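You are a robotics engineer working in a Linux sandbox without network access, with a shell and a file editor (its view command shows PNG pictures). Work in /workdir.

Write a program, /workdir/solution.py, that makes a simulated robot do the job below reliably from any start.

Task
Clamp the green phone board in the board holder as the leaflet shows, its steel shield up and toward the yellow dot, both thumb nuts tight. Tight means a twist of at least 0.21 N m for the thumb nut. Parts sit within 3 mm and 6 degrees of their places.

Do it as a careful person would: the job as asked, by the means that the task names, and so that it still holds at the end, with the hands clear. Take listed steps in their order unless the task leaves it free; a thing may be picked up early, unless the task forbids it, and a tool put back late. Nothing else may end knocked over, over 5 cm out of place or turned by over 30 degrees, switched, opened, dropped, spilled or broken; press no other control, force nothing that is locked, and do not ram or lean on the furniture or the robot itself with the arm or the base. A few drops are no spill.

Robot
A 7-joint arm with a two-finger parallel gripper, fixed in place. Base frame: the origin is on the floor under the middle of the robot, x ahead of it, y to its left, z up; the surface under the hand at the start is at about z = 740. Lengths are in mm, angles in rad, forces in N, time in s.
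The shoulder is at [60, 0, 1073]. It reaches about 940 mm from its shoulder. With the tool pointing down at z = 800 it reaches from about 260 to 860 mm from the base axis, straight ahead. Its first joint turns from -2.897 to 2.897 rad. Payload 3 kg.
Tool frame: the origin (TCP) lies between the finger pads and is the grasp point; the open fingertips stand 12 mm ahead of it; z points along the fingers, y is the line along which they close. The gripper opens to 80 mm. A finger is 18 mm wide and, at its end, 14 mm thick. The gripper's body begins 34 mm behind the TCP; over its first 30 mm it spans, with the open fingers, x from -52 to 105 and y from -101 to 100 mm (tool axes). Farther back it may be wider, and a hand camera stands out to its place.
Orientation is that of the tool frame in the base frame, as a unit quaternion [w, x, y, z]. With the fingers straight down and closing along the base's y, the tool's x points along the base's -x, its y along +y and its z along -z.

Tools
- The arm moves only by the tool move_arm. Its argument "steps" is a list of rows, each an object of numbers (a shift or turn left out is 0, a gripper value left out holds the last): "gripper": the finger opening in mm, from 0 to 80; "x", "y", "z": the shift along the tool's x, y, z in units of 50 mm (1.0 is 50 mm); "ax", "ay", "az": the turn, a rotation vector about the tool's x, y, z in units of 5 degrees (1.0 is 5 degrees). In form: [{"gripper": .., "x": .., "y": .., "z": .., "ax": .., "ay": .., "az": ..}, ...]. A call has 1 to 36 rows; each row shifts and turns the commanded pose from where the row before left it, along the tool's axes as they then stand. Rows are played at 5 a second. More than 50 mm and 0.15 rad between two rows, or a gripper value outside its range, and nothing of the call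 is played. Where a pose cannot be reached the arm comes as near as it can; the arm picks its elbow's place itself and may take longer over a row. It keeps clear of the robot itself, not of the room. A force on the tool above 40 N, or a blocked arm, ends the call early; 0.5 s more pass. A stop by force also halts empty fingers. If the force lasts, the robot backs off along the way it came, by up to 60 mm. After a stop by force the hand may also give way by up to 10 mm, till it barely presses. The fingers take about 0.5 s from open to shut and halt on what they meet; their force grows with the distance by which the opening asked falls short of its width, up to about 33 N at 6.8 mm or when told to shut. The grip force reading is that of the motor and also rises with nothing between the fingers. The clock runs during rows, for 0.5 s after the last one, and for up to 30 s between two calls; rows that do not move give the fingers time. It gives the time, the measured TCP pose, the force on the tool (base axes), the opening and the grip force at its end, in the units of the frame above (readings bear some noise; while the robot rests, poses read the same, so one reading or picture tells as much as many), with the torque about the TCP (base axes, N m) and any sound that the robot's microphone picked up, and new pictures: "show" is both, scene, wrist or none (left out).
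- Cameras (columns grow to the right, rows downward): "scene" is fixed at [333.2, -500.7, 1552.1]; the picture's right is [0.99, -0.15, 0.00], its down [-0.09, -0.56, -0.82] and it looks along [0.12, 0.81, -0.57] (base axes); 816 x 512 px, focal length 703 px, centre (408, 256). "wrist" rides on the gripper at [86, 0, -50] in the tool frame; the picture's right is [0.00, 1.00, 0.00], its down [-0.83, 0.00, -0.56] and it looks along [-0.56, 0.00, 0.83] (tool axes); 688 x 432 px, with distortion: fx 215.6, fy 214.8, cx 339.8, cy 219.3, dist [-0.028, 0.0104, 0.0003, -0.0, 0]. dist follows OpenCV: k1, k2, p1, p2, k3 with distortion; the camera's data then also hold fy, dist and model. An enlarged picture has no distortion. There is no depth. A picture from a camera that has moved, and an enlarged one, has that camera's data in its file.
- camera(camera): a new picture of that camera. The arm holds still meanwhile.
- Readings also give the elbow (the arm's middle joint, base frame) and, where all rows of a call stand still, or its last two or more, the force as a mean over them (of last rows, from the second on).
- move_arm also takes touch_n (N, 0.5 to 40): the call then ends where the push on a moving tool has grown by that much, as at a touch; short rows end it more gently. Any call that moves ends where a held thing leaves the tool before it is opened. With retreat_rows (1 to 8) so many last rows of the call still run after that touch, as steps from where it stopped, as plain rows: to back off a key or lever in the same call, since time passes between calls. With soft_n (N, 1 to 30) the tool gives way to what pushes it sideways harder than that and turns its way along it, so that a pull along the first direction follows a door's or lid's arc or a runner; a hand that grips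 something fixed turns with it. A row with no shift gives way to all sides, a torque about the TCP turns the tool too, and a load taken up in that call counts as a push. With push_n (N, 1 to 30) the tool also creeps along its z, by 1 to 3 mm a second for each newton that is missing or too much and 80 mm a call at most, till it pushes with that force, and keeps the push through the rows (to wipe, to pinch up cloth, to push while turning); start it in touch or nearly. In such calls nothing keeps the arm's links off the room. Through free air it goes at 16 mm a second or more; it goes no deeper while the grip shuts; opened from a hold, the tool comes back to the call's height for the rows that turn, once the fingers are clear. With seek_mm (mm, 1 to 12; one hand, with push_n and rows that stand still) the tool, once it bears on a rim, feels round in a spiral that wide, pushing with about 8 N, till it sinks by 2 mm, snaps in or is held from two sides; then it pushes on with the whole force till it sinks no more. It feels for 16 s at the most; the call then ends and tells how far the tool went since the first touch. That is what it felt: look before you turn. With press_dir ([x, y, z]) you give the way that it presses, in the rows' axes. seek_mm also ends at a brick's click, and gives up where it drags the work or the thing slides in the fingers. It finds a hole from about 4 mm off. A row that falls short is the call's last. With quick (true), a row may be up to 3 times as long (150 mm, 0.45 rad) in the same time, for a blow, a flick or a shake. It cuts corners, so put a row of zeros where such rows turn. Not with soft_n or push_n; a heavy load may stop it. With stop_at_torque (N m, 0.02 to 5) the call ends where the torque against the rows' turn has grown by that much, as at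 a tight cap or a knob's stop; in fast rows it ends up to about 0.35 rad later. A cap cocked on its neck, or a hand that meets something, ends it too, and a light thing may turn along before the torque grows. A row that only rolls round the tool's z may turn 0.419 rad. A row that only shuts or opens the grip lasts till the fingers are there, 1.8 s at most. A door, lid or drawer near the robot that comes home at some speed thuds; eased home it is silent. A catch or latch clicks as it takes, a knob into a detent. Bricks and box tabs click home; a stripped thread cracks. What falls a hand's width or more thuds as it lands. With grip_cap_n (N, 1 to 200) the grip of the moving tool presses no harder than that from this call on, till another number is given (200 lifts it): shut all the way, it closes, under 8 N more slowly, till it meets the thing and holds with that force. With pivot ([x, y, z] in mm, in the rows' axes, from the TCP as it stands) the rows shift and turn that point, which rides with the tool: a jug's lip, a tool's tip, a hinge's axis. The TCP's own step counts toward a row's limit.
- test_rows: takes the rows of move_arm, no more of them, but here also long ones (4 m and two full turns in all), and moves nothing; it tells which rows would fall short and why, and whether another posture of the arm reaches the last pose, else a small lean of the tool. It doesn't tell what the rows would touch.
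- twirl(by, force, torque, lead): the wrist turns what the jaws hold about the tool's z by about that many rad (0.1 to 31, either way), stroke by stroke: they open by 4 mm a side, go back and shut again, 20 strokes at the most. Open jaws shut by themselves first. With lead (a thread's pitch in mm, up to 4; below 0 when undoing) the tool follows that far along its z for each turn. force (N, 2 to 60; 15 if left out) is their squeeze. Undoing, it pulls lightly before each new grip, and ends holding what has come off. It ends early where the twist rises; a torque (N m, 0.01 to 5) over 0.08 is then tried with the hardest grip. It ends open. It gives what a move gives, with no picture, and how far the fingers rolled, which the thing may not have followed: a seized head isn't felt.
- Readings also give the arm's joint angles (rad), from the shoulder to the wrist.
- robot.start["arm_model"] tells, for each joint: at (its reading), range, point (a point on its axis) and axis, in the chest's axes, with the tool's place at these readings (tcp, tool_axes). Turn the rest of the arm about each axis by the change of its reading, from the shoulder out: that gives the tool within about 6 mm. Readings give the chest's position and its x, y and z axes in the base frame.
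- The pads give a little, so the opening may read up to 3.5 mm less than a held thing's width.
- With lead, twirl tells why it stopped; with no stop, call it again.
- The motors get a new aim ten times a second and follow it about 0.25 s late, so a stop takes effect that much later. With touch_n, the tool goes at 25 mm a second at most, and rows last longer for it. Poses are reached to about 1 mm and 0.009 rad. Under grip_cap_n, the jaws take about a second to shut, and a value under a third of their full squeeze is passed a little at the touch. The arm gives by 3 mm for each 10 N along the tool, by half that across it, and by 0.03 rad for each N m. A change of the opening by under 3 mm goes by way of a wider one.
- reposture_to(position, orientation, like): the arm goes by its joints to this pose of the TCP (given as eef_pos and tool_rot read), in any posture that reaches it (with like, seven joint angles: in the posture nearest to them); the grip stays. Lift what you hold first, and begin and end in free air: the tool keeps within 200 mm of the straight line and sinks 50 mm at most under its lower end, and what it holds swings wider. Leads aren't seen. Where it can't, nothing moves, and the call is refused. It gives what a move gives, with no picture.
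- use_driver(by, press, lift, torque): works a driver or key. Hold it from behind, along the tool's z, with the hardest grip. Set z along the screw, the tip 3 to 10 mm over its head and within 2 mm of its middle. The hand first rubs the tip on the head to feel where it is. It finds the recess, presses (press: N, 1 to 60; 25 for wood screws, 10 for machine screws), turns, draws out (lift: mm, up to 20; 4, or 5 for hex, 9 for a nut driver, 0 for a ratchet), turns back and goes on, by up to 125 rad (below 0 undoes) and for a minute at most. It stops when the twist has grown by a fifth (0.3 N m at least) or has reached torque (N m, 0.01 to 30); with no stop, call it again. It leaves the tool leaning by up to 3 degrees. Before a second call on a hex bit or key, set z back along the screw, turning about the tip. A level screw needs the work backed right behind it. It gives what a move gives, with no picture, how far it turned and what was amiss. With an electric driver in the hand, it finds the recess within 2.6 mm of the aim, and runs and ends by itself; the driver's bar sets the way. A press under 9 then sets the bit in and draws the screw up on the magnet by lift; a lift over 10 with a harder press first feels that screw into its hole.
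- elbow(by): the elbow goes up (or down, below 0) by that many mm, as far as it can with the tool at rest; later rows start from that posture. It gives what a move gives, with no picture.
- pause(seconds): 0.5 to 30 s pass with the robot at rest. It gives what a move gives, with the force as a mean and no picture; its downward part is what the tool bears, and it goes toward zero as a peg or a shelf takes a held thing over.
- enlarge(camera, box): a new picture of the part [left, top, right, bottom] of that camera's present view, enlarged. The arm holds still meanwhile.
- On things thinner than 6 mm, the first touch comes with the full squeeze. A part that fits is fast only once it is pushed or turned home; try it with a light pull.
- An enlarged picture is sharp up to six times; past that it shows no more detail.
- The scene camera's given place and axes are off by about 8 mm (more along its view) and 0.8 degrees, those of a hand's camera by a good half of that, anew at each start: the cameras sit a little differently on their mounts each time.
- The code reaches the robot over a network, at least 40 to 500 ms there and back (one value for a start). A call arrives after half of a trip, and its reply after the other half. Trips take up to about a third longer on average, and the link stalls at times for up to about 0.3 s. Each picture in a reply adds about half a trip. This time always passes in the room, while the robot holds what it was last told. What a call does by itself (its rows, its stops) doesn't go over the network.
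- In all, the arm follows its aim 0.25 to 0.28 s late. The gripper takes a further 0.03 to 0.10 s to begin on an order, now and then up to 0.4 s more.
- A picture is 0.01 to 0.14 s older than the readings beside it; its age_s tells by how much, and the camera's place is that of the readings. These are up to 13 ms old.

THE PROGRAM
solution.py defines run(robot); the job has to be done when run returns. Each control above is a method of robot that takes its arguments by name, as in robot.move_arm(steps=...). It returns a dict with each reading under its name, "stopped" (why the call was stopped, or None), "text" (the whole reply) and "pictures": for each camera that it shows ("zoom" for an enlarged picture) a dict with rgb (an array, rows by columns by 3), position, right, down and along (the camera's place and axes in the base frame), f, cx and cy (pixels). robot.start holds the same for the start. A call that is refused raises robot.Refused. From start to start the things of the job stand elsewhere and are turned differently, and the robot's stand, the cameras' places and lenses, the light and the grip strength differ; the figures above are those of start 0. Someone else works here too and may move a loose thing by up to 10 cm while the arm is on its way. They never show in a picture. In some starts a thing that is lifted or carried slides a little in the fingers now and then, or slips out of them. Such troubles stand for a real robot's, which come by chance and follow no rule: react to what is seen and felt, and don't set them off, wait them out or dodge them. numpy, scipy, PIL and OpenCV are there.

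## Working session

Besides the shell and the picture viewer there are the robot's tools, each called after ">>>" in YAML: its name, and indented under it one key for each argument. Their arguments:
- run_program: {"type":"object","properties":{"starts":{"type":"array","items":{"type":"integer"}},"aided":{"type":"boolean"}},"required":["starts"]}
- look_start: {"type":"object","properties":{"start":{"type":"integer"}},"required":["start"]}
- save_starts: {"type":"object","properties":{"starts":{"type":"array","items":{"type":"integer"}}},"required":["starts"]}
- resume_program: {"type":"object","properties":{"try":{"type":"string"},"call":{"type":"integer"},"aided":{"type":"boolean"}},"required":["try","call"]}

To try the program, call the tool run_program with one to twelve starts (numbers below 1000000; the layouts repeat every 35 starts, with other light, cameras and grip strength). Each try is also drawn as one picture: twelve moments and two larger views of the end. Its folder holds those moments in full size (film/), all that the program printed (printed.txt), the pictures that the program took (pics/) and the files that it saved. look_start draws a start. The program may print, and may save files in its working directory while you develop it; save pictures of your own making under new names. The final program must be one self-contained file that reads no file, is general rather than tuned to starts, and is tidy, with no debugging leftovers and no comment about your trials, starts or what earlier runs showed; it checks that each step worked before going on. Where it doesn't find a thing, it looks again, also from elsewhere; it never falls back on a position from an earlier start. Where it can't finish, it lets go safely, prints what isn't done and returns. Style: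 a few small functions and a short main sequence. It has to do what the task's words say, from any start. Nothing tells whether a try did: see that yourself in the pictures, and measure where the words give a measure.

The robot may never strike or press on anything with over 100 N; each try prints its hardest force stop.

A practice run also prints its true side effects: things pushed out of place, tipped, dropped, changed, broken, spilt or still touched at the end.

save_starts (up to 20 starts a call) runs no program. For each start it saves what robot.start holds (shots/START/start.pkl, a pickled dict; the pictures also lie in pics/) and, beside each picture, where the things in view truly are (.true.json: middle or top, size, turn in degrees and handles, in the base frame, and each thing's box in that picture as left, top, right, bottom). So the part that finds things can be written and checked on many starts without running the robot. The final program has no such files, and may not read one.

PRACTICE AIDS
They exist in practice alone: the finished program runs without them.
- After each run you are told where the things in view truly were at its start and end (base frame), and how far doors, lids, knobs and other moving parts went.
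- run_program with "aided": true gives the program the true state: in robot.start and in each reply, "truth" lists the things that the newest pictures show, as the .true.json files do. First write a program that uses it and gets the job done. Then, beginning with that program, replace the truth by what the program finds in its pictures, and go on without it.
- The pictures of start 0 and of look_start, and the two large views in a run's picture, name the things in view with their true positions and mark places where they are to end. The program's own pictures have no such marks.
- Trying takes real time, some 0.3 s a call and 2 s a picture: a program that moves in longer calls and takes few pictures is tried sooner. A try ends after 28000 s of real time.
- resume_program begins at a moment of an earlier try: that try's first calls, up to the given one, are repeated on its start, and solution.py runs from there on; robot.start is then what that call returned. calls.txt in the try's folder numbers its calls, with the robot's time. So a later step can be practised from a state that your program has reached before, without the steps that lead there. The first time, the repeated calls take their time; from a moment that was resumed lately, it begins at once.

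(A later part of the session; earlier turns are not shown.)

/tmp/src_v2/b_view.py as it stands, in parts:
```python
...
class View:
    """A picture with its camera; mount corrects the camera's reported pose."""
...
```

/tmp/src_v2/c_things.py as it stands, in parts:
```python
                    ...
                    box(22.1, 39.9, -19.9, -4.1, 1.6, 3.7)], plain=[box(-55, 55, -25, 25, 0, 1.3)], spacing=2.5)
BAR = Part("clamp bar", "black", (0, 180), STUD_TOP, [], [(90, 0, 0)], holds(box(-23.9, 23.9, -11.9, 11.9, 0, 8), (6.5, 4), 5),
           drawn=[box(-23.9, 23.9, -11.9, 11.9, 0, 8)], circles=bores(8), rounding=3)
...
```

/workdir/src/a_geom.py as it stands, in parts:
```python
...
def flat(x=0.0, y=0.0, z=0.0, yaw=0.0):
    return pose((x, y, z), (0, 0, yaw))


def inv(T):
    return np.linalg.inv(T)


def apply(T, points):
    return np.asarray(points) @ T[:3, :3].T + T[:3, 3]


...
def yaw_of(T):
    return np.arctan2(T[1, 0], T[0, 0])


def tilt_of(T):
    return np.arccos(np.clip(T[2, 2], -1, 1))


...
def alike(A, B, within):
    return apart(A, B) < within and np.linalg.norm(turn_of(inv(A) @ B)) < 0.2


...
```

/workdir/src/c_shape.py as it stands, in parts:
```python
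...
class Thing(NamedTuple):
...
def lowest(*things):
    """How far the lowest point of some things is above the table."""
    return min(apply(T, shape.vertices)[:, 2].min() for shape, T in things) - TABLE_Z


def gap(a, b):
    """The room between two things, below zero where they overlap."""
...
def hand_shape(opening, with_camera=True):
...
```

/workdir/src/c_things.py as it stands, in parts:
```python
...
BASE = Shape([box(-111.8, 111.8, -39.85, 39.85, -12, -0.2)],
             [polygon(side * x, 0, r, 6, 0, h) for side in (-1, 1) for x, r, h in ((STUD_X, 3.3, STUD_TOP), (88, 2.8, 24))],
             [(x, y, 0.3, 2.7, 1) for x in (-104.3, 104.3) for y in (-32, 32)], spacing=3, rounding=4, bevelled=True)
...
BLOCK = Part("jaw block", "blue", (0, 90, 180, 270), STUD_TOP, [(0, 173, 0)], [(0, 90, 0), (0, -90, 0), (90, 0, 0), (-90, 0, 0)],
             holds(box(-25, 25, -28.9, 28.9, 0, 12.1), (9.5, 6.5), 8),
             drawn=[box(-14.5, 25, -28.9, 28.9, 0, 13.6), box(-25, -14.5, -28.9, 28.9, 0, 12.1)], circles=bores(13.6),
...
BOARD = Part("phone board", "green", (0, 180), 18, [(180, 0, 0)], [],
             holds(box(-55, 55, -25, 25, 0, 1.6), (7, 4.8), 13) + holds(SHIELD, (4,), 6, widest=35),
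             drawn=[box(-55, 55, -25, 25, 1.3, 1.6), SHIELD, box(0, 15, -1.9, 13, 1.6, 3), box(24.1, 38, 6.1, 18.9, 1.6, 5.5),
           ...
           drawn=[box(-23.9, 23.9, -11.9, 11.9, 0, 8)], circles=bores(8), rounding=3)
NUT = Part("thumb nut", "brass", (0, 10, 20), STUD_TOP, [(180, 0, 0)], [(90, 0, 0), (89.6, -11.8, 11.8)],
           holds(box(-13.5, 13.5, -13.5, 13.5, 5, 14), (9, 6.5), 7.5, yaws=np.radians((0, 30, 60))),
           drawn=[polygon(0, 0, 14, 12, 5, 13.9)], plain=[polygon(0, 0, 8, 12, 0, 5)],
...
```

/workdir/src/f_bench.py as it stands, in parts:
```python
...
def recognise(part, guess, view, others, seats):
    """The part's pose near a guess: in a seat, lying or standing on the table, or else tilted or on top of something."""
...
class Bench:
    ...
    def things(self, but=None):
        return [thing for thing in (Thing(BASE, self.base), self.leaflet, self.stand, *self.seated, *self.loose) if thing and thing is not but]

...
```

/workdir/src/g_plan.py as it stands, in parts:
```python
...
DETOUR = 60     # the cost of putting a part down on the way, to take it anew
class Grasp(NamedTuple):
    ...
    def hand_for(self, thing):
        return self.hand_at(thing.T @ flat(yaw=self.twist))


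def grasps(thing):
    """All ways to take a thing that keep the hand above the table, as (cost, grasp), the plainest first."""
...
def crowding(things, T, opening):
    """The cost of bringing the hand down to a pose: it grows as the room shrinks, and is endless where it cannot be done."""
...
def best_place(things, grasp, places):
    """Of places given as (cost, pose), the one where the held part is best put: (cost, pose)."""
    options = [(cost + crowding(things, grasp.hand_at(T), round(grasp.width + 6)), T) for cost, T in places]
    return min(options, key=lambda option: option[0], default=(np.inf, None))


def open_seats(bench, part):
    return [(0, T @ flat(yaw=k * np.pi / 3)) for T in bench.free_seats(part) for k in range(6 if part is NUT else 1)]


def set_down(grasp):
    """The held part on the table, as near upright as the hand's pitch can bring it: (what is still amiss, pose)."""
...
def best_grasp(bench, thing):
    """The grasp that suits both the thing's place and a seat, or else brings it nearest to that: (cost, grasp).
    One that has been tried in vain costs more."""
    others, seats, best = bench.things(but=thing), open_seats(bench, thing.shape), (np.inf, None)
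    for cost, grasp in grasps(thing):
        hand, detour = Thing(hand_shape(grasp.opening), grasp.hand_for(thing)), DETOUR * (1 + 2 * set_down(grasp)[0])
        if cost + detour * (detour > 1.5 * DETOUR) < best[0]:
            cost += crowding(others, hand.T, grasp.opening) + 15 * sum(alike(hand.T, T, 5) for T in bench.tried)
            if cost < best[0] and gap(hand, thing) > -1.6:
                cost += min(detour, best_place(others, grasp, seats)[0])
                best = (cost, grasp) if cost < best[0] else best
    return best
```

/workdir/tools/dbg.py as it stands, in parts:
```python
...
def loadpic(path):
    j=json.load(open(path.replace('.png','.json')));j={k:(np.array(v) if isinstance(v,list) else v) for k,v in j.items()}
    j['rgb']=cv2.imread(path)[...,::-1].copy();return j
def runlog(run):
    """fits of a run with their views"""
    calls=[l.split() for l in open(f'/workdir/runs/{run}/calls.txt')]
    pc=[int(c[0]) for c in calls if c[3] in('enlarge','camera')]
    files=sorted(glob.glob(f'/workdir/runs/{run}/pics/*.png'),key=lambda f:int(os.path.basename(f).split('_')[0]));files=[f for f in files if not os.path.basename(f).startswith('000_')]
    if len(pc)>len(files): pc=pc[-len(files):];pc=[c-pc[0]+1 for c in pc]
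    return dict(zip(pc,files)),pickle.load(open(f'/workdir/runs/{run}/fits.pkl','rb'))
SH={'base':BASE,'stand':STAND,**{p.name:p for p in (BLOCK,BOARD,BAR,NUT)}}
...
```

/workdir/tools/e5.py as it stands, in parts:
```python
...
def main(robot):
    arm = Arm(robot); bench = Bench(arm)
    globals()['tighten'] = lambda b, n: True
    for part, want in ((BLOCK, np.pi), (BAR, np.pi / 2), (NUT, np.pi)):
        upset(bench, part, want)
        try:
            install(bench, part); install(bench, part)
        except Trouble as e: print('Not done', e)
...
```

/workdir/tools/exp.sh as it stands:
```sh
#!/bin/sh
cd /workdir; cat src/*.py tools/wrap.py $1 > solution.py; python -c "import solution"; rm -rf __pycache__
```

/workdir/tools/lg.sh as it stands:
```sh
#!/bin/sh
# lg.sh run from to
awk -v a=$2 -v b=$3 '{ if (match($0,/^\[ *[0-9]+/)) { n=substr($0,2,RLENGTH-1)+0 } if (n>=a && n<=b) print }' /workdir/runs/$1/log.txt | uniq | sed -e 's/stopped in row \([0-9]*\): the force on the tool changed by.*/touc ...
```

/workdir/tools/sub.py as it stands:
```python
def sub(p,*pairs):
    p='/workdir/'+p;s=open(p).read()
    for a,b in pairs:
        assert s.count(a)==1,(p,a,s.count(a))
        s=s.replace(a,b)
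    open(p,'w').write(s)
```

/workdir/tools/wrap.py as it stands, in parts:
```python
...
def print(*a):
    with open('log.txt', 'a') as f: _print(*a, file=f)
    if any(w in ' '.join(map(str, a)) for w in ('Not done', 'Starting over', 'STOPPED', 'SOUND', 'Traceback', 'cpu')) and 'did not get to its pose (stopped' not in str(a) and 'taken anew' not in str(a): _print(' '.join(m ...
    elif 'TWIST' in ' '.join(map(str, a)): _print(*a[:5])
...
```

```bash
cd /workdir && python - <<'E'
exec(open('/workdir/tools/sub.py').read())
sub('src/c_things.py',("[(90, 0, 0), (89.6, -11.8, 11.8)]","[(90, 0, 0)]"))
s=open('src/g_plan.py').read()
a=s.index('    others, seats, best = bench')
s=s[:a]+'''    others, seats, best = bench.things(but=thing), open_seats(bench, thing.shape), (np.inf, None)
    for cost, grasp in grasps(thing):
        hand = Thing(hand_shape(grasp.opening), grasp.hand_for(thing))
        if cost < best[0]:
            cost += crowding(others, hand.T, grasp.opening) + 15 * sum(alike(hand.T, T, 5) for T in bench.tried)
        if cost < best[0] and gap(hand, thing) > -1.6:
            cost += min(best_place(others, grasp, seats)[0], DETOUR * (1 + 2 * set_down(grasp)[0]))
            best = (cost, grasp) if cost < best[0] else best
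    return best


'''
open('src/g_plan.py','w').write(s)
E
export OMP_NUM_THREADS=1 OPENBLAS_NUM_THREADS=1;  python tools/flip0.py "thumb nut" | cut -c1-200
cat > tools/t6.py <<'E'
exec(open('/workdir/tools/dbg.py').read())
from multiprocessing import Pool
def one(c):
    run,call,name,xyz=c
    files,log=runlog(run);base=[e for e in log if e['name']=='base'][-1]['r'][0]
    out=[]
    cs=sorted({e['call'] for e in log if call[0]<=e['call']<=call[1] and e['name']==name and np.linalg.norm((inv(base)@e['T'])[:2,3]-xyz)<35})
    for k in cs[:7]:
        e=[e for e in log if e['call']==k][0];v=View(loadpic(files[k]),e['r'][-1],e['opening'])
        g=flat(*apply(e['T'],SH[name].middle),yaw_of(e['T']));t0=time.time()
        T=recognise(SH[name],g,v,[Thing(BASE,base)],[])
        out.append(f"{run} {k} {name} {None if T is None else (apply(inv(base)@T,SH[name].middle).round(), round(np.degrees(tilt_of(T))), round(lowest(Thing(SH[name],T)),1))} {time.time()-t0:.1f}s")
    return '\n'.join(out)
C=[('017_start17',(1512,1572),'thumb nut',(137,-122)),('017_start6',(1124,1192),'thumb nut',(104,-186)),('017_start2',(420,560),'clamp bar',(-140,-145)),('017_start6',(184,240),'jaw block',(248,-151)),('017_start14',(164,275),'jaw block',(235,-62)),('017_start14',(164,275),'jaw block',(-135,-98))]
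if __name__=='__main__':
    with Pool(2) as P:print(*P.map(one,C),sep='\n')
E
timeout 500 python tools/t6.py
```

```text
thumb nut [55. 84. 15.] | cost 304 tilt 180 handtilt 17 -> 108 air 0.0 2.2s | cost 118 tilt 90 handtilt 22 -> 22 air 0.0 0.2s | cost 0 tilt 0 handtilt 0 -> 0 air 0.0 0.3s SEAT
thumb nut [  5. -77.  52.] | cost 292 tilt 180 handtilt 22 -> 104 air 0.0 2.6s | cost 121 tilt 90 handtilt 52 -> 18 air 0.1 0.1s | cost 0 tilt 0 handtilt 0 -> 0 air 0.0 0.3s SEAT
thumb nut [-95.  85. -67.] | cost 354 tilt 180 handtilt 22 -> 135 air 0.0 0.4s | cost 290 tilt 180 handtilt 22 -> 104 air 0.0 2.4s | cost 21 tilt 90 handtilt 52 -> 21 air 0.0 0.2s SEAT
thumb nut [-166. -109.  -72.] | cost 290 tilt 180 handtilt 22 -> 104 air 0.0 2.5s | cost 119 tilt 90 handtilt 22 -> 22 air 0.0 0.3s | cost 0 tilt 0 handtilt 0 -> 0 air 0.0 0.3s SEAT
thumb nut [177.  93.  -9.] | cost 290 tilt 180 handtilt 22 -> 104 air 0.0 1.5s | cost 119 tilt 90 handtilt 22 -> 22 air -0.0 0.3s | cost 0 tilt 0 handtilt 0 -> 0 air 0.0 0.3s SEAT
thumb nut [ 122.  -84. -175.] | cost 290 tilt 180 handtilt 22 -> 104 air 0.0 2.5s | cost 7 tilt 90 handtilt 17 -> 27 air 0.0 0.1s SEAT
thumb nut [ 15.  87. 133.] | cost 291 tilt 180 handtilt 22 -> 104 air 0.0 1.0s | cost 6 tilt 90 handtilt 17 -> 27 air 0.0 0.0s SEAT
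thumb nut [ 50. -80. -81.] | cost 290 tilt 180 handtilt 22 -> 104 air 0.0 2.5s | cost 7 tilt 90 handtilt 17 -> 27 air 0.0 0.1s SEAT
017_start17 1541 thumb nut (array([ 141., -116.,    2.]), 89, np.float64(0.6)) 0.7s
017_start17 1554 thumb nut (array([ 141., -116.,    0.]), 90, np.float64(-1.5)) 0.5s
017_start17 1566 thumb nut (array([ 142., -116.,    0.]), 90, np.float64(-1.4)) 0.5s
017_start17 1569 thumb nut (array([ 142., -116.,    0.]), 90, np.float64(-1.5)) 0.5s
017_start17 1571 thumb nut (array([ 141., -117.,    0.]), 90, np.float64(-1.6)) 0.5s
017_start6 1136 thumb nut (array([ 110., -183.,    2.]), 90, np.float64(0.1)) 0.6s
017_start6 1148 thumb nut None 4.6s
017_start6 1160 thumb nut (array([ 110., -182.,    2.]), 90, np.float64(-0.1)) 0.5s
017_start6 1173 thumb nut None 4.6s
017_start6 1185 thumb nut (array([ 110., -183.,    2.]), 90, np.float64(0.3)) 0.5s
017_start6 1188 thumb nut (array([ 110., -183.,    2.]), 90, np.float64(0.1)) 0.5s
017_start6 1190 thumb nut (array([ 109., -184.,    2.]), 92, np.float64(-0.4)) 0.5s
017_start2 438 clamp bar (array([-145., -145.,    9.]), 90, np.float64(-3.4)) 1.0s
017_start2 470 clamp bar (array([-144., -146.,   10.]), 90, np.float64(-1.6)) 1.0s
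017_start2 495 clamp bar (array([-145., -145.,    8.]), 90, np.float64(-3.5)) 1.0s
017_start2 511 clamp bar (array([-143., -145.,   11.]), 90, np.float64(-0.6)) 1.0s
017_start2 518 clamp bar (array([-144., -146.,   10.]), 90, np.float64(-1.8)) 1.0s
017_start2 526 clamp bar (array([-144., -146.,   10.]), 90, np.float64(-1.7)) 1.0s
017_start2 538 clamp bar (array([-144., -146.,   10.]), 90, np.float64(-1.7)) 1.0s
017_start6 190 jaw block (array([ 245., -151.,   16.]), 90, np.float64(-1.2)) 2.5s
017_start6 208 jaw block (array([ 245., -149.,   17.]), 90, np.float64(0.4)) 2.8s
017_start6 219 jaw block (array([ 244., -151.,   16.]), 90, np.float64(-1.3)) 2.4s
017_start6 228 jaw block (array([ 245., -151.,   16.]), 90, np.float64(-1.0)) 2.7s
017_start6 235 jaw block (array([ 245., -151.,   16.]), 90, np.float64(-1.0)) 3.2s
017_start6 238 jaw block (array([ 244., -151.,   17.]), 90, np.float64(0.3)) 3.0s
017_start14 168 jaw block (array([234., -62.,  -5.]), 173, np.float64(-0.3)) 11.6s
017_start14 176 jaw block (array([234., -61.,  -5.]), 173, np.float64(-0.6)) 11.4s
017_start14 181 jaw block (array([235., -62.,  -5.]), 173, np.float64(-0.5)) 12.0s
017_start14 189 jaw block (array([234., -61.,  -5.]), 173, np.float64(-0.5)) 10.1s
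017_start14 194 jaw block (array([234., -61.,  -6.]), 173, np.float64(-2.2)) 10.0s
017_start14 201 jaw block None 9.5s
017_start14 206 jaw block (array([234., -61.,  -6.]), 173, np.float64(-2.1)) 9.6s
017_start14 261 jaw block (array([-135.,  -98.,   -5.]), 173, np.float64(-0.9)) 4.2s
017_start14 269 jaw block (array([-135.,  -99.,   -5.]), 173, np.float64(-0.9)) 3.7s
017_start14 271 jaw block (array([-135.,  -99.,   -5.]), 173, np.float64(-0.5)) 3.8s
```

```bash
cd /workdir && sed -i 's/((BLOCK, np.pi), (BAR, np.pi \/ 2), (NUT, np.pi))/((BLOCK, np.pi), (NUT, np.pi))/' tools/e5.py && tools/exp.sh tools/e5.py
```

```text
(no output)
```

>>> run_program:
  starts: [6,14,17,3]

```text
start 6: the program ran to its end; ended at 709 s after 341 calls; force stops 0; side effects: none; picture: runs/018_start6/film.png
truly, at the start (base frame, mm): jaw block middle [624.0, 559.0, 749.0], turned 75.0 degrees; clamp bar middle [454.0, 437.0, 744.0], turned -33.0 degrees; jaw block middle [784.0, 310.0, 749.0], turned -145.0 degrees; clamp bar middle [668.0, 257.0, 744.0], turned -76.0 degrees; green phone board middle [557.0, 314.0, 755.0], turned -64.0 degrees; thumb nut middle [521.0, 560.0, 747.0], turned 163.0 degrees; thumb nut middle [790.0, 219.0, 747.0], turned 174.0 degrees
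truly, at the end (base frame, mm): jaw block middle [580.0, 466.0, 761.0], turned 135.0 degrees; clamp bar middle [454.0, 437.0, 744.0], turned -33.0 degrees; jaw block middle [679.0, 368.0, 761.0], turned -45.0 degrees; clamp bar middle [668.0, 257.0, 744.0], turned -76.0 degrees; green phone board middle [557.0, 314.0, 755.0], turned -64.0 degrees; thumb nut middle [680.0, 366.0, 787.0], turned -28.0 degrees; thumb nut middle [578.0, 468.0, 787.0], turned -120.0 degrees; board holder leaflet middle [830.0, 595.0, 873.0], turned -40.0 degrees
UPSET jaw block [ 342. -150.    3.    2.    7. -180.]
UPSET thumb nut [-101. -163.    4.   66.   -1. -179.]
[315  657.9]   STOPPED move_arm stopped in row 8: the held thing left the tool; the commanded pose is now the measured one
[341  708.3] cpu 189

start 14: the program ran to its end; ended at 820 s after 409 calls; force stops 0; side effects: none; picture: runs/018_start14/film.png
truly, at the start (base frame, mm): jaw block middle [504.0, 529.0, 749.0], turned 16.0 degrees; clamp bar middle [646.0, 253.0, 744.0], turned -30.0 degrees; jaw block middle [747.0, 302.0, 749.0], turned 50.0 degrees; clamp bar middle [593.0, 182.0, 744.0], turned -25.0 degrees; green phone board middle [530.0, 328.0, 755.0], turned -40.0 degrees; thumb nut middle [405.0, 373.0, 747.0], turned -139.0 degrees; thumb nut middle [575.0, 375.0, 747.0], turned 3.0 degrees
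truly, at the end (base frame, mm): jaw block middle [580.0, 467.0, 761.0], turned 135.0 degrees; clamp bar middle [646.0, 253.0, 744.0], turned -30.0 degrees; jaw block middle [679.0, 367.0, 761.0], turned -45.0 degrees; clamp bar middle [593.0, 182.0, 744.0], turned -25.0 degrees; green phone board middle [530.0, 328.0, 755.0], turned -40.0 degrees; thumb nut middle [579.0, 468.0, 787.0], turned 174.0 degrees; thumb nut middle [680.0, 366.0, 787.0], turned 89.0 degrees; board holder leaflet middle [848.0, 586.0, 873.0], turned -39.0 degrees
[ 41   74.2]   STOPPED move_arm stopped in row 26: the held thing left the tool; the commanded pose is now the measured one
[ 65  133.5]   STOPPED move_arm stopped in row 27: the held thing left the tool; the commanded pose is now the measured one
UPSET jaw block [ 201. -149.   13.  174.  -90.    4.]
[174  332.3]   STOPPED move_arm stopped in row 25: the held thing left the tool; the commanded pose is now the measured one
[224  438.9]   STOPPED move_arm stopped in row 7: the held thing left the tool; the commanded pose is now the measured one
Starting over: the jaw block did not come along
UPSET thumb nut [-129.  -48.  -12.   66.    0.    0.]
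[409  820.2] cpu 240

start 17: the program ran to its end; ended at 804 s after 417 calls; force stops 0; side effects: none; picture: runs/018_start17/film.png
truly, at the start (base frame, mm): jaw block middle [352.0, 589.0, 749.0], turned 144.0 degrees; clamp bar middle [597.0, 466.0, 744.0], turned -129.0 degrees; jaw block middle [629.0, 344.0, 749.0], turned 167.0 degrees; clamp bar middle [444.0, 511.0, 744.0], turned -134.0 degrees; green phone board middle [385.0, 420.0, 754.0], turned -44.0 degrees; thumb nut middle [232.0, 582.0, 747.0], turned 142.0 degrees; thumb nut middle [649.0, 589.0, 747.0], turned 68.0 degrees
truly, at the end (base frame, mm): jaw block middle [538.0, 509.0, 761.0], turned -45.0 degrees; clamp bar middle [597.0, 466.0, 744.0], turned -129.0 degrees; jaw block middle [438.0, 608.0, 761.0], turned 135.0 degrees; clamp bar middle [444.0, 511.0, 744.0], turned -134.0 degrees; green phone board middle [385.0, 420.0, 754.0], turned -44.0 degrees; thumb nut middle [539.0, 508.0, 787.0], turned -180.0 degrees; thumb nut middle [437.0, 610.0, 787.0], turned -30.0 degrees; board holder leaflet middle [668.0, 772.0, 873.0], turned -43.0 degrees
UPSET jaw block [ 147. -134.   15.  -90.   -0.  -90.]
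UPSET thumb nut [ 124. -179.    5.  131.    1.   89.]
[417  803.8] cpu 242

start 3: the program ran to its end; ended at 751 s after 403 calls; force stops 0; side effects: bc nut0 on the floor; picture: runs/018_start3/film.png
truly, at the start (base frame, mm): jaw block middle [568.0, 522.0, 749.0], turned 3.0 degrees; clamp bar middle [597.0, 172.0, 744.0], turned 155.0 degrees; jaw block middle [787.0, 154.0, 749.0], turned -13.0 degrees; clamp bar middle [670.0, 255.0, 744.0], turned 100.0 degrees; green phone board middle [468.0, 297.0, 755.0], turned -38.0 degrees; thumb nut middle [695.0, 422.0, 747.0], turned -125.0 degrees; thumb nut middle [309.0, 422.0, 747.0], turned 105.0 degrees
truly, at the end (base frame, mm): jaw block middle [544.0, 431.0, 761.0], turned 135.0 degrees; clamp bar middle [597.0, 172.0, 744.0], turned 155.0 degrees; jaw block middle [644.0, 333.0, 761.0], turned -45.0 degrees; clamp bar middle [670.0, 255.0, 744.0], turned 100.0 degrees; green phone board middle [468.0, 297.0, 755.0], turned -38.0 degrees; thumb nut middle [543.0, 433.0, 787.0], turned 123.0 degrees; board holder leaflet middle [791.0, 552.0, 873.0], turned -39.0 degrees
UPSET jaw block [-184.  -35.    4.   -1.    7.  180.]
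[101  160.7]   STOPPED move_arm stopped in row 13: the held thing left the tool; the commanded pose is now the measured one
UPSET thumb nut [-138.  -53.    2. -130.    3.   89.]
[342  594.5]   STOPPED move_arm stopped in row 9: the held thing left the tool; the commanded pose is now the measured one
[342  594.5]   SOUND heard: thud
Not done a thumb nut is not in its place
[403  742.6] cpu 297
```

```bash
cd /workdir; f(){ tools/lg.sh $1 $2 $3 200 | grep -v -E "settle|feel 14|feel 4" | sed -e "s/stand \[.*//" -e "s/('p bar[^)]*),//g" -e "s/('board[^)]*),//g"; }; f 018_start3 255 350; echo;  f 018_start6 240 341 | grep -v grasp
```

```text
[258 423.7] survey thumb nut [   ('b nut', -231, -174, -12, 72), ('b nut', -116, -186, -11, 40, -2, 3)] 
[258 423.7] grasp thumb nut 290.9 (([ 3 , -5.2 , 19.48, -60 , 21.77, 180 ]), 39)
[260 445.0] inspect [-116.81 -185.34 -11.87 38.54 -0.32 0.08] moved [-0.31 0.5 -0.64 -1.36 1.42 -2.98] q=0.81/0.95
[260 445.0] grasp thumb nut 289.8 (([ 3 , -5.2 , 19.48, -60 , 21.77, 180 ]), 39)
[268 462.0] hold [ 2.69 -4.77 18.97 -60.24 21.77 -179.66] change [-0.2 -0.95 0.83 0.16 0.28 -0.08] q=0.84/0.93 w 27.4
[268 462.0] ASIDE [-98.03 -28.62 -74.23]
[269 466.9] LET GO q=0.84/0.93 [-115.89 -186.3 12.89 38.71 0.02 0.07] 27.4 22.2 [-152.93 -46.84 30.16 -37.2 -54.4 -179.96]
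[270 468.7] feel 2.5 off [ 0 -0.5 1.23] F [-0.4, 0.0, 0.7] [0.0, 0.0, 0.01] None
[281 477.7] survey thumb nut [   ('b nut', -230, -174, -12, 45), ('b nut', -138, -53, 2, -130, 3, 89)] 
[281 477.7] grasp thumb nut 136.9 (([ 0 , 8.62, 9.5 , -90 , 72.81, 0 ]), 39)
[283 486.4] inspect [-139.23 -51.97 0.67 -129.23 7.36 89.52] moved [-0.14 -1.76 1.22 -4.33 0.47 0.65] q=0.75/0.96
[283 486.4] grasp thumb nut 138.0 (([ 0 , 8.62, 9.5 , -90 , 72.81, 0 ]), 39)
[291 496.4] hold [ -0.34 7.13 9.31 -88.59 72.64 -0.89] change [ 0.27 1.73 -0.01 -2.54 -0.23 0.44] q=0.71/0.94 w 25.6
[291 496.4] ASIDE [ 91.76 1.44 147.49]
[292 505.9] LET GO q=0.71/0.94 [-138.94 -50.92 27.74 -129.46 9.81 89.8 ] 25.6 21.7 [-153.74 -184.56 22.85 88.13 -40.23 -179.71]
[293 507.9] feel 2.5 off [-0.3 -0.3 0.38] F [-0.1, -0.2, 3.0] [-0.06, -0.01, -0.02] touch 5
[296 511.4] UPSET thumb nut [-138 -53 2 -130 3 89.]
[305 521.1] survey thumb nut [   ('b nut', -231, -173, -12, 48), ('b nut', -155, -182, 0, 65, -2, -179)] stand 
[305 521.1] grasp thumb nut 0.2 (([ 0., -0., 17., -90., 0., 180.]), 39)
[305 521.1] grasp thumb nut 293.5 (([ 5.23, -3.02, -1.83, -30 , -21.77, 0 ]), 39)
[305 521.1] grasp thumb nut 0.2 (([ 0., -0., 17., -90., 0., 180.]), 39)
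[307 539.7] inspect [-230.47 -173.02 -12 45.54 0 -0 ] moved [ 0.35 0.12 0 -2.88 0 -0 ] q=0.82/0.97
[307 539.7] grasp thumb nut 0.2 (([ 0., -0., 17., -90., 0., 180.]), 39)
[316 550.8] hold [ 0.04 0.1 17.32 -91.56 -0.43 179.86] change [ 0 -0.28 0.33 1.56 0.01 0.43] q=0.74/0.96 w 25.6
[318 555.4] hold [ 0.03 0.01 19.15 -95.34 0.02 179.9 ] change [-0.01 -0.06 -1.83 3.78 0.09 -0.44] q=0.71/0.98 w 25.6
[320 558.1] feel 5 off [0.1 0.17 7.61] F [0.3, -0.2, 0.6] [0.01, -0.01, 0.0] touch 5
[323 560.6] inspect [-71.85 -0.05 27.75 62.23 0.34 -0.51] moved [-0.14 -0.29 -0.06 2.19 0.44 -0.48] q=0.82/0.98
[323 560.6] SEATED thumb nut True [-71.85 -0.05 27.75 62.23 0.34 -0.51] q=0.82/0.98
[331 566.9] survey thumb nut [   ('b nut', -154, -182, 2, 38, 0, -180)] 
[331 566.9] grasp thumb nut 289.9 (([ -0 , 6 , -0.68, 90 , -21.77, 0 ]), 39)
[333 582.9] inspect [-154.31 -181.03 2.25 37.55 -0.04 179.35] moved [ 0.22 -1.11 -0.35 0.7 0.04 -0.65] q=0.78/0.97
[333 582.9] grasp thumb nut 289.7 (([ 0 , 6 , -0.48, 90 , -21.77, 0 ]), 39)
[341 594.5] hold [ 0.36 5.81 -0.66 85.65 -21.33 0.49] change [ 0.34 0.26 -0.39 4.16 -0.17 0.47] q=0.79/0.91 w 25.3
Starting over: the thumb nut has to be taken anew
[341 594.5] ASIDE [-91.47 -3.93 104.27]
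[342 594.5] STOPPED move_arm stopped in row 9: the held thing left the tool; the commanded pose is now the measured one
[342 594.5] SOUND heard: thud
[342 597.5] LET GO q=0.79/0.91 [-153.62 -180.82 27.73 33.37 0.16 179.94] 0.0 17.6 [-153.62 -132.08 68.1 -48.35 -7.96 179.74]
Starting over: the arm did not get to its pose (stopped in row 9: the held thing left the tool; the commanded pose is now the measured one)
[343 598.7] LET GO q=0.79/0.91 [-153.62 -180.82 27.73 33.37 0.16 179.94] 0.0 17.5 [-150.86 -131.6 68.8 -48.85 -7.71 -179.99]

[241 496.2] inspect [-160.96 -195.38 1.07 127.16 7.54 89.34] moved [ 0.61 2.82 1.09 -3.18 -0.25 -0.82] q=0.79/0.94
[250 509.8] hold [ -0.43 7.75 9.32 -85.84 71.33 1.96] change [ 0.08 1.25 -0.06 -2.19 0.86 1.33] q=0.70/0.97 w 25.3
[250 509.8] ASIDE [ 92.3 0.66 148.76]
[252 522.1] LET GO q=0.70/0.97 [-160.85 -195.51 27.63 127.93 9.8 90.7 ] 25.3 41.6 [-102.9 -166.66 22.83 87.43 -40.11 -179.83]
[253 524.4] feel 2.5 off [-0.6 -1 -0.11] F [-0.9, 0.0, 0.2] [-0.01, 0.01, -0.01] touch 5
[264 537.6] survey thumb nut [   ('b nut', 255, -26, -12, 56), ('b nut', -101, -163, 4, 66, -1, -179)] 
[264 537.6] UPSET thumb nut [-101 -163 4 66 -1 -179.]
[273 554.8] survey thumb nut [   ('b nut', 255, -26, -12, 57), ('b nut', -102, -163, 2, 38, 0, -179)] 
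[275 576.6] inspect [253.59 -27.16 -12 53.7 0 -0 ] moved [-1.43 0.65 0 -2.98 0 0 ] q=0.80/0.99
[284 589.7] hold [ -0.37 -0.43 17.61 -149.28 0.66 179.88] change [ 0.42 0.49 -0.18 -0.48 0.53 -0.33] q=0.78/0.96 w 27.1
[286 595.7] hold [ 0.03 -0.15 17.27 -150.03 0.49 -179.67] change [-0.43 -0.13 0.35 0.75 0.08 0.48] q=0.78/0.97 w 27.1
[288 598.7] feel 5 off [-0.13 -0.1 15.2 ] F [-0.4, -0.4, -1.0] [0.03, -0.01, 0.02] touch 3
[289 600.5] feel 8 off [-0.27 0.66 7.4 ] F [0.2, 0.5, 1.2] [0.01, 0.0, 0.03] touch 4
[292 603.4] inspect [-71.68 -0.11 27.97 120.26 0.74 -0.12] moved [-0.7 -0.65 0.38 0.32 0.57 0.01] q=0.82/0.97
[292 603.4] SEATED thumb nut True [-71.68 -0.11 27.97 120.26 0.74 -0.12] q=0.82/0.97
[300 610.8] survey thumb nut [   ('b nut', -102, -163, 1, 39, 0, -179)] 
[302 629.7] inspect [-102.83 -162.31 1.64 38.13 0.53 -179.52] moved [-0.22 -1.24 -0.32 0.55 -0.32 -0.21] q=0.80/0.97
[304 638.0] inspect [-102.2 -162.52 2.57 37.64 0.19 179.98] moved [ 0.36 0.54 -0.94 0.5 0.34 -0.5 ] q=0.73/0.97
[306 646.1] inspect [-102.74 -162.39 1.56 37.51 -0.18 179.93] moved [-0.35 -0.42 1.02 0.12 0.37 -0.05] q=0.81/0.97
[314 657.9] hold [ 0.07 4.62 -0.12 91.56 -21.47 0.31] change [-0.46 1.21 -0.82 -1.46 -0.15 0.27] q=0.82/0.96 w 25.8
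Starting over: the thumb nut has to be taken anew
[314 657.9] ASIDE [-89.79 1.68 106.97]
[315 657.9] STOPPED move_arm stopped in row 8: the held thing left the tool; the commanded pose is now the measured one
[315 661.3] LET GO q=0.82/0.96 [-102.92 -163.83 26.92 39.09 -0.04 -179.89] 0.0 31.2 [ -30.18 -172.36 68.53 -50.39 2.13 -179.61]
Starting over: the arm did not get to its pose (stopped in row 8: the held thing left the tool; the commanded pose is now the measured one)
[316 662.6] LET GO q=0.82/0.96 [-102.92 -163.83 26.92 39.09 -0.04 -179.89] 0.0 31.6 [ -31.17 -172.21 68.13 -50.39 2.21 -179.53]
[324 669.1] survey thumb nut [   ('b nut', -49, -185, -7, 58, -16, -4)] 
[326 685.3] inspect [ -51.59 -185.32 -10.59 57.9 -15.82 -2.77] moved [-2.76 2.76 -3.21 -0.39 0.36 1.22] q=0.75/0.74
[333 695.6] hold [ -0.31 0.26 15.89 -29.71 -2.47 -178.4 ] change [ 0.13 -0.08 0.7 -0.26 2.77 -0.13] q=0.73/0.96 w 27.0
[335 700.7] hold [ -0.18 0.18 16.15 -30.28 -2.64 -178.19] change [-0.2 0.05 -0.27 0.56 0.26 -0.1 ] q=0.76/0.97 w 27.0
[338 705.6] feel 5 off [-0.51 0.22 7.49] F [-1.1, 0.2, 0.5] [-0.01, 0.02, -0.01] touch 5
[341 708.3] inspect [71.87 -0.7 27.9 1.8 -0.63 -0.54] moved [ 0.38 -0.45 0.2 1.98 -0.6 -0.38] q=0.81/0.98
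[341 708.3] SEATED thumb nut True [71.87 -0.7 27.9 1.8 -0.63 -0.54] q=0.81/0.98
[341 708.3] cpu 189
```

View /workdir/runs/018_start3/film.png

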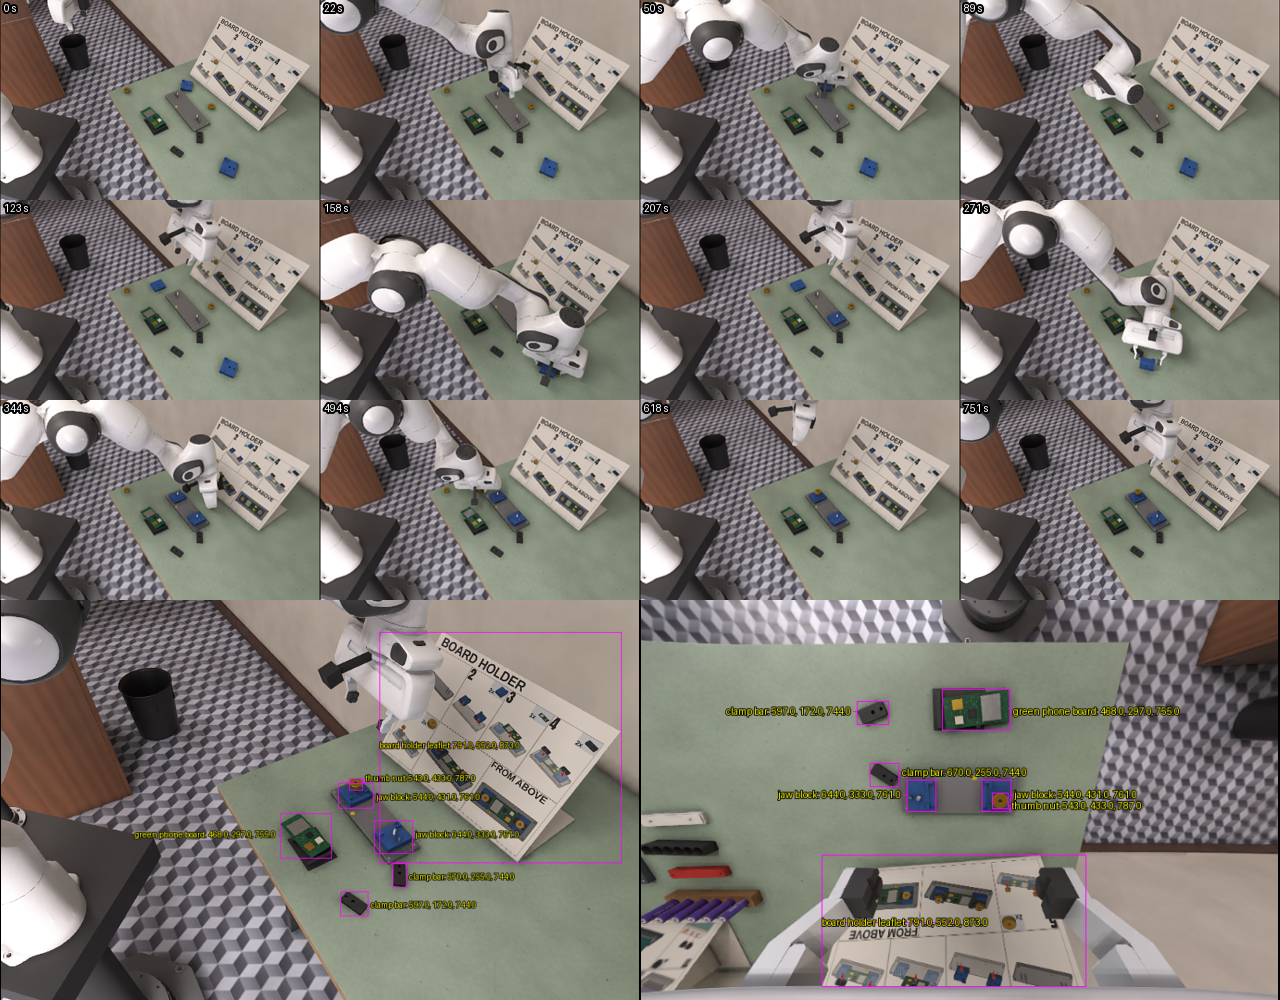

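```bash
cd /workdir && python - <<'E'
exec(open('/workdir/tools/sub.py').read())
sub('src/c_things.py',("(9.5, 6.5), 8)","(10.5, 7), 8)"),("(7, 4.8), 13)","(9, 7, 4.8), 13)"),("(9, 6.5), 7.5,","(12, 7.5), 7.5,"))
E
export OMP_NUM_THREADS=1 OPENBLAS_NUM_THREADS=1; python tools/flip0.py "thumb nut" | cut -c1-200; python tools/plan_stats.py 240; tools/build.sh dev
```

```text
thumb nut [55. 84. 15.] | cost 309 tilt 180 handtilt 17 -> 108 air 0.0 3.2s | cost 118 tilt 90 handtilt 22 -> 22 air 0.0 0.3s | cost 0 tilt 0 handtilt 0 -> 0 air 0.0 0.4s SEAT
thumb nut [  5. -77.  52.] | cost 298 tilt 180 handtilt 22 -> 104 air 0.0 3.4s | cost 121 tilt 90 handtilt 52 -> 18 air 0.1 0.3s | cost 0 tilt 0 handtilt 0 -> 0 air 0.0 0.4s SEAT
thumb nut [-95.  85. -67.] | cost 359 tilt 180 handtilt 22 -> 135 air 0.0 0.6s | cost 295 tilt 180 handtilt 22 -> 104 air 0.0 2.6s | cost 21 tilt 90 handtilt 52 -> 21 air 0.0 0.2s SEAT
thumb nut [-166. -109.  -72.] | cost 295 tilt 180 handtilt 22 -> 104 air 0.0 3.1s | cost 119 tilt 90 handtilt 22 -> 22 air 0.0 0.5s | cost 0 tilt 0 handtilt 0 -> 0 air 0.0 0.5s SEAT
thumb nut [177.  93.  -9.] | cost 295 tilt 180 handtilt 22 -> 104 air 0.0 1.7s | cost 119 tilt 90 handtilt 22 -> 22 air -0.0 0.3s | cost 0 tilt 0 handtilt 0 -> 0 air 0.0 0.4s SEAT
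thumb nut [ 122.  -84. -175.] | cost 295 tilt 180 handtilt 22 -> 104 air 0.0 3.0s | cost 7 tilt 90 handtilt 17 -> 27 air 0.0 0.1s SEAT
thumb nut [ 15.  87. 133.] | cost 296 tilt 180 handtilt 22 -> 104 air 0.0 1.1s | cost 6 tilt 90 handtilt 17 -> 27 air 0.0 0.1s SEAT
thumb nut [ 50. -80. -81.] | cost 295 tilt 180 handtilt 22 -> 104 air 0.0 2.5s | cost 7 tilt 90 handtilt 17 -> 27 air 0.0 0.1s SEAT
jaw block 60 inf 0 detour 0 tmax 0.35344886779785156
clamp bar 120 inf 4 detour 0 tmax 0.7053203582763672
thumb nut 60 inf 0 detour 0 tmax 0.5479733943939209
clamp bar 843 [-153.28   57.45  165.35]
clamp bar 871 [-103.89   94.81  -45.86]
clamp bar 880 [ 289.82   77.53 -164.18]
clamp bar 884 [-54.5  114.22  37.72]
1139 solution.py
```

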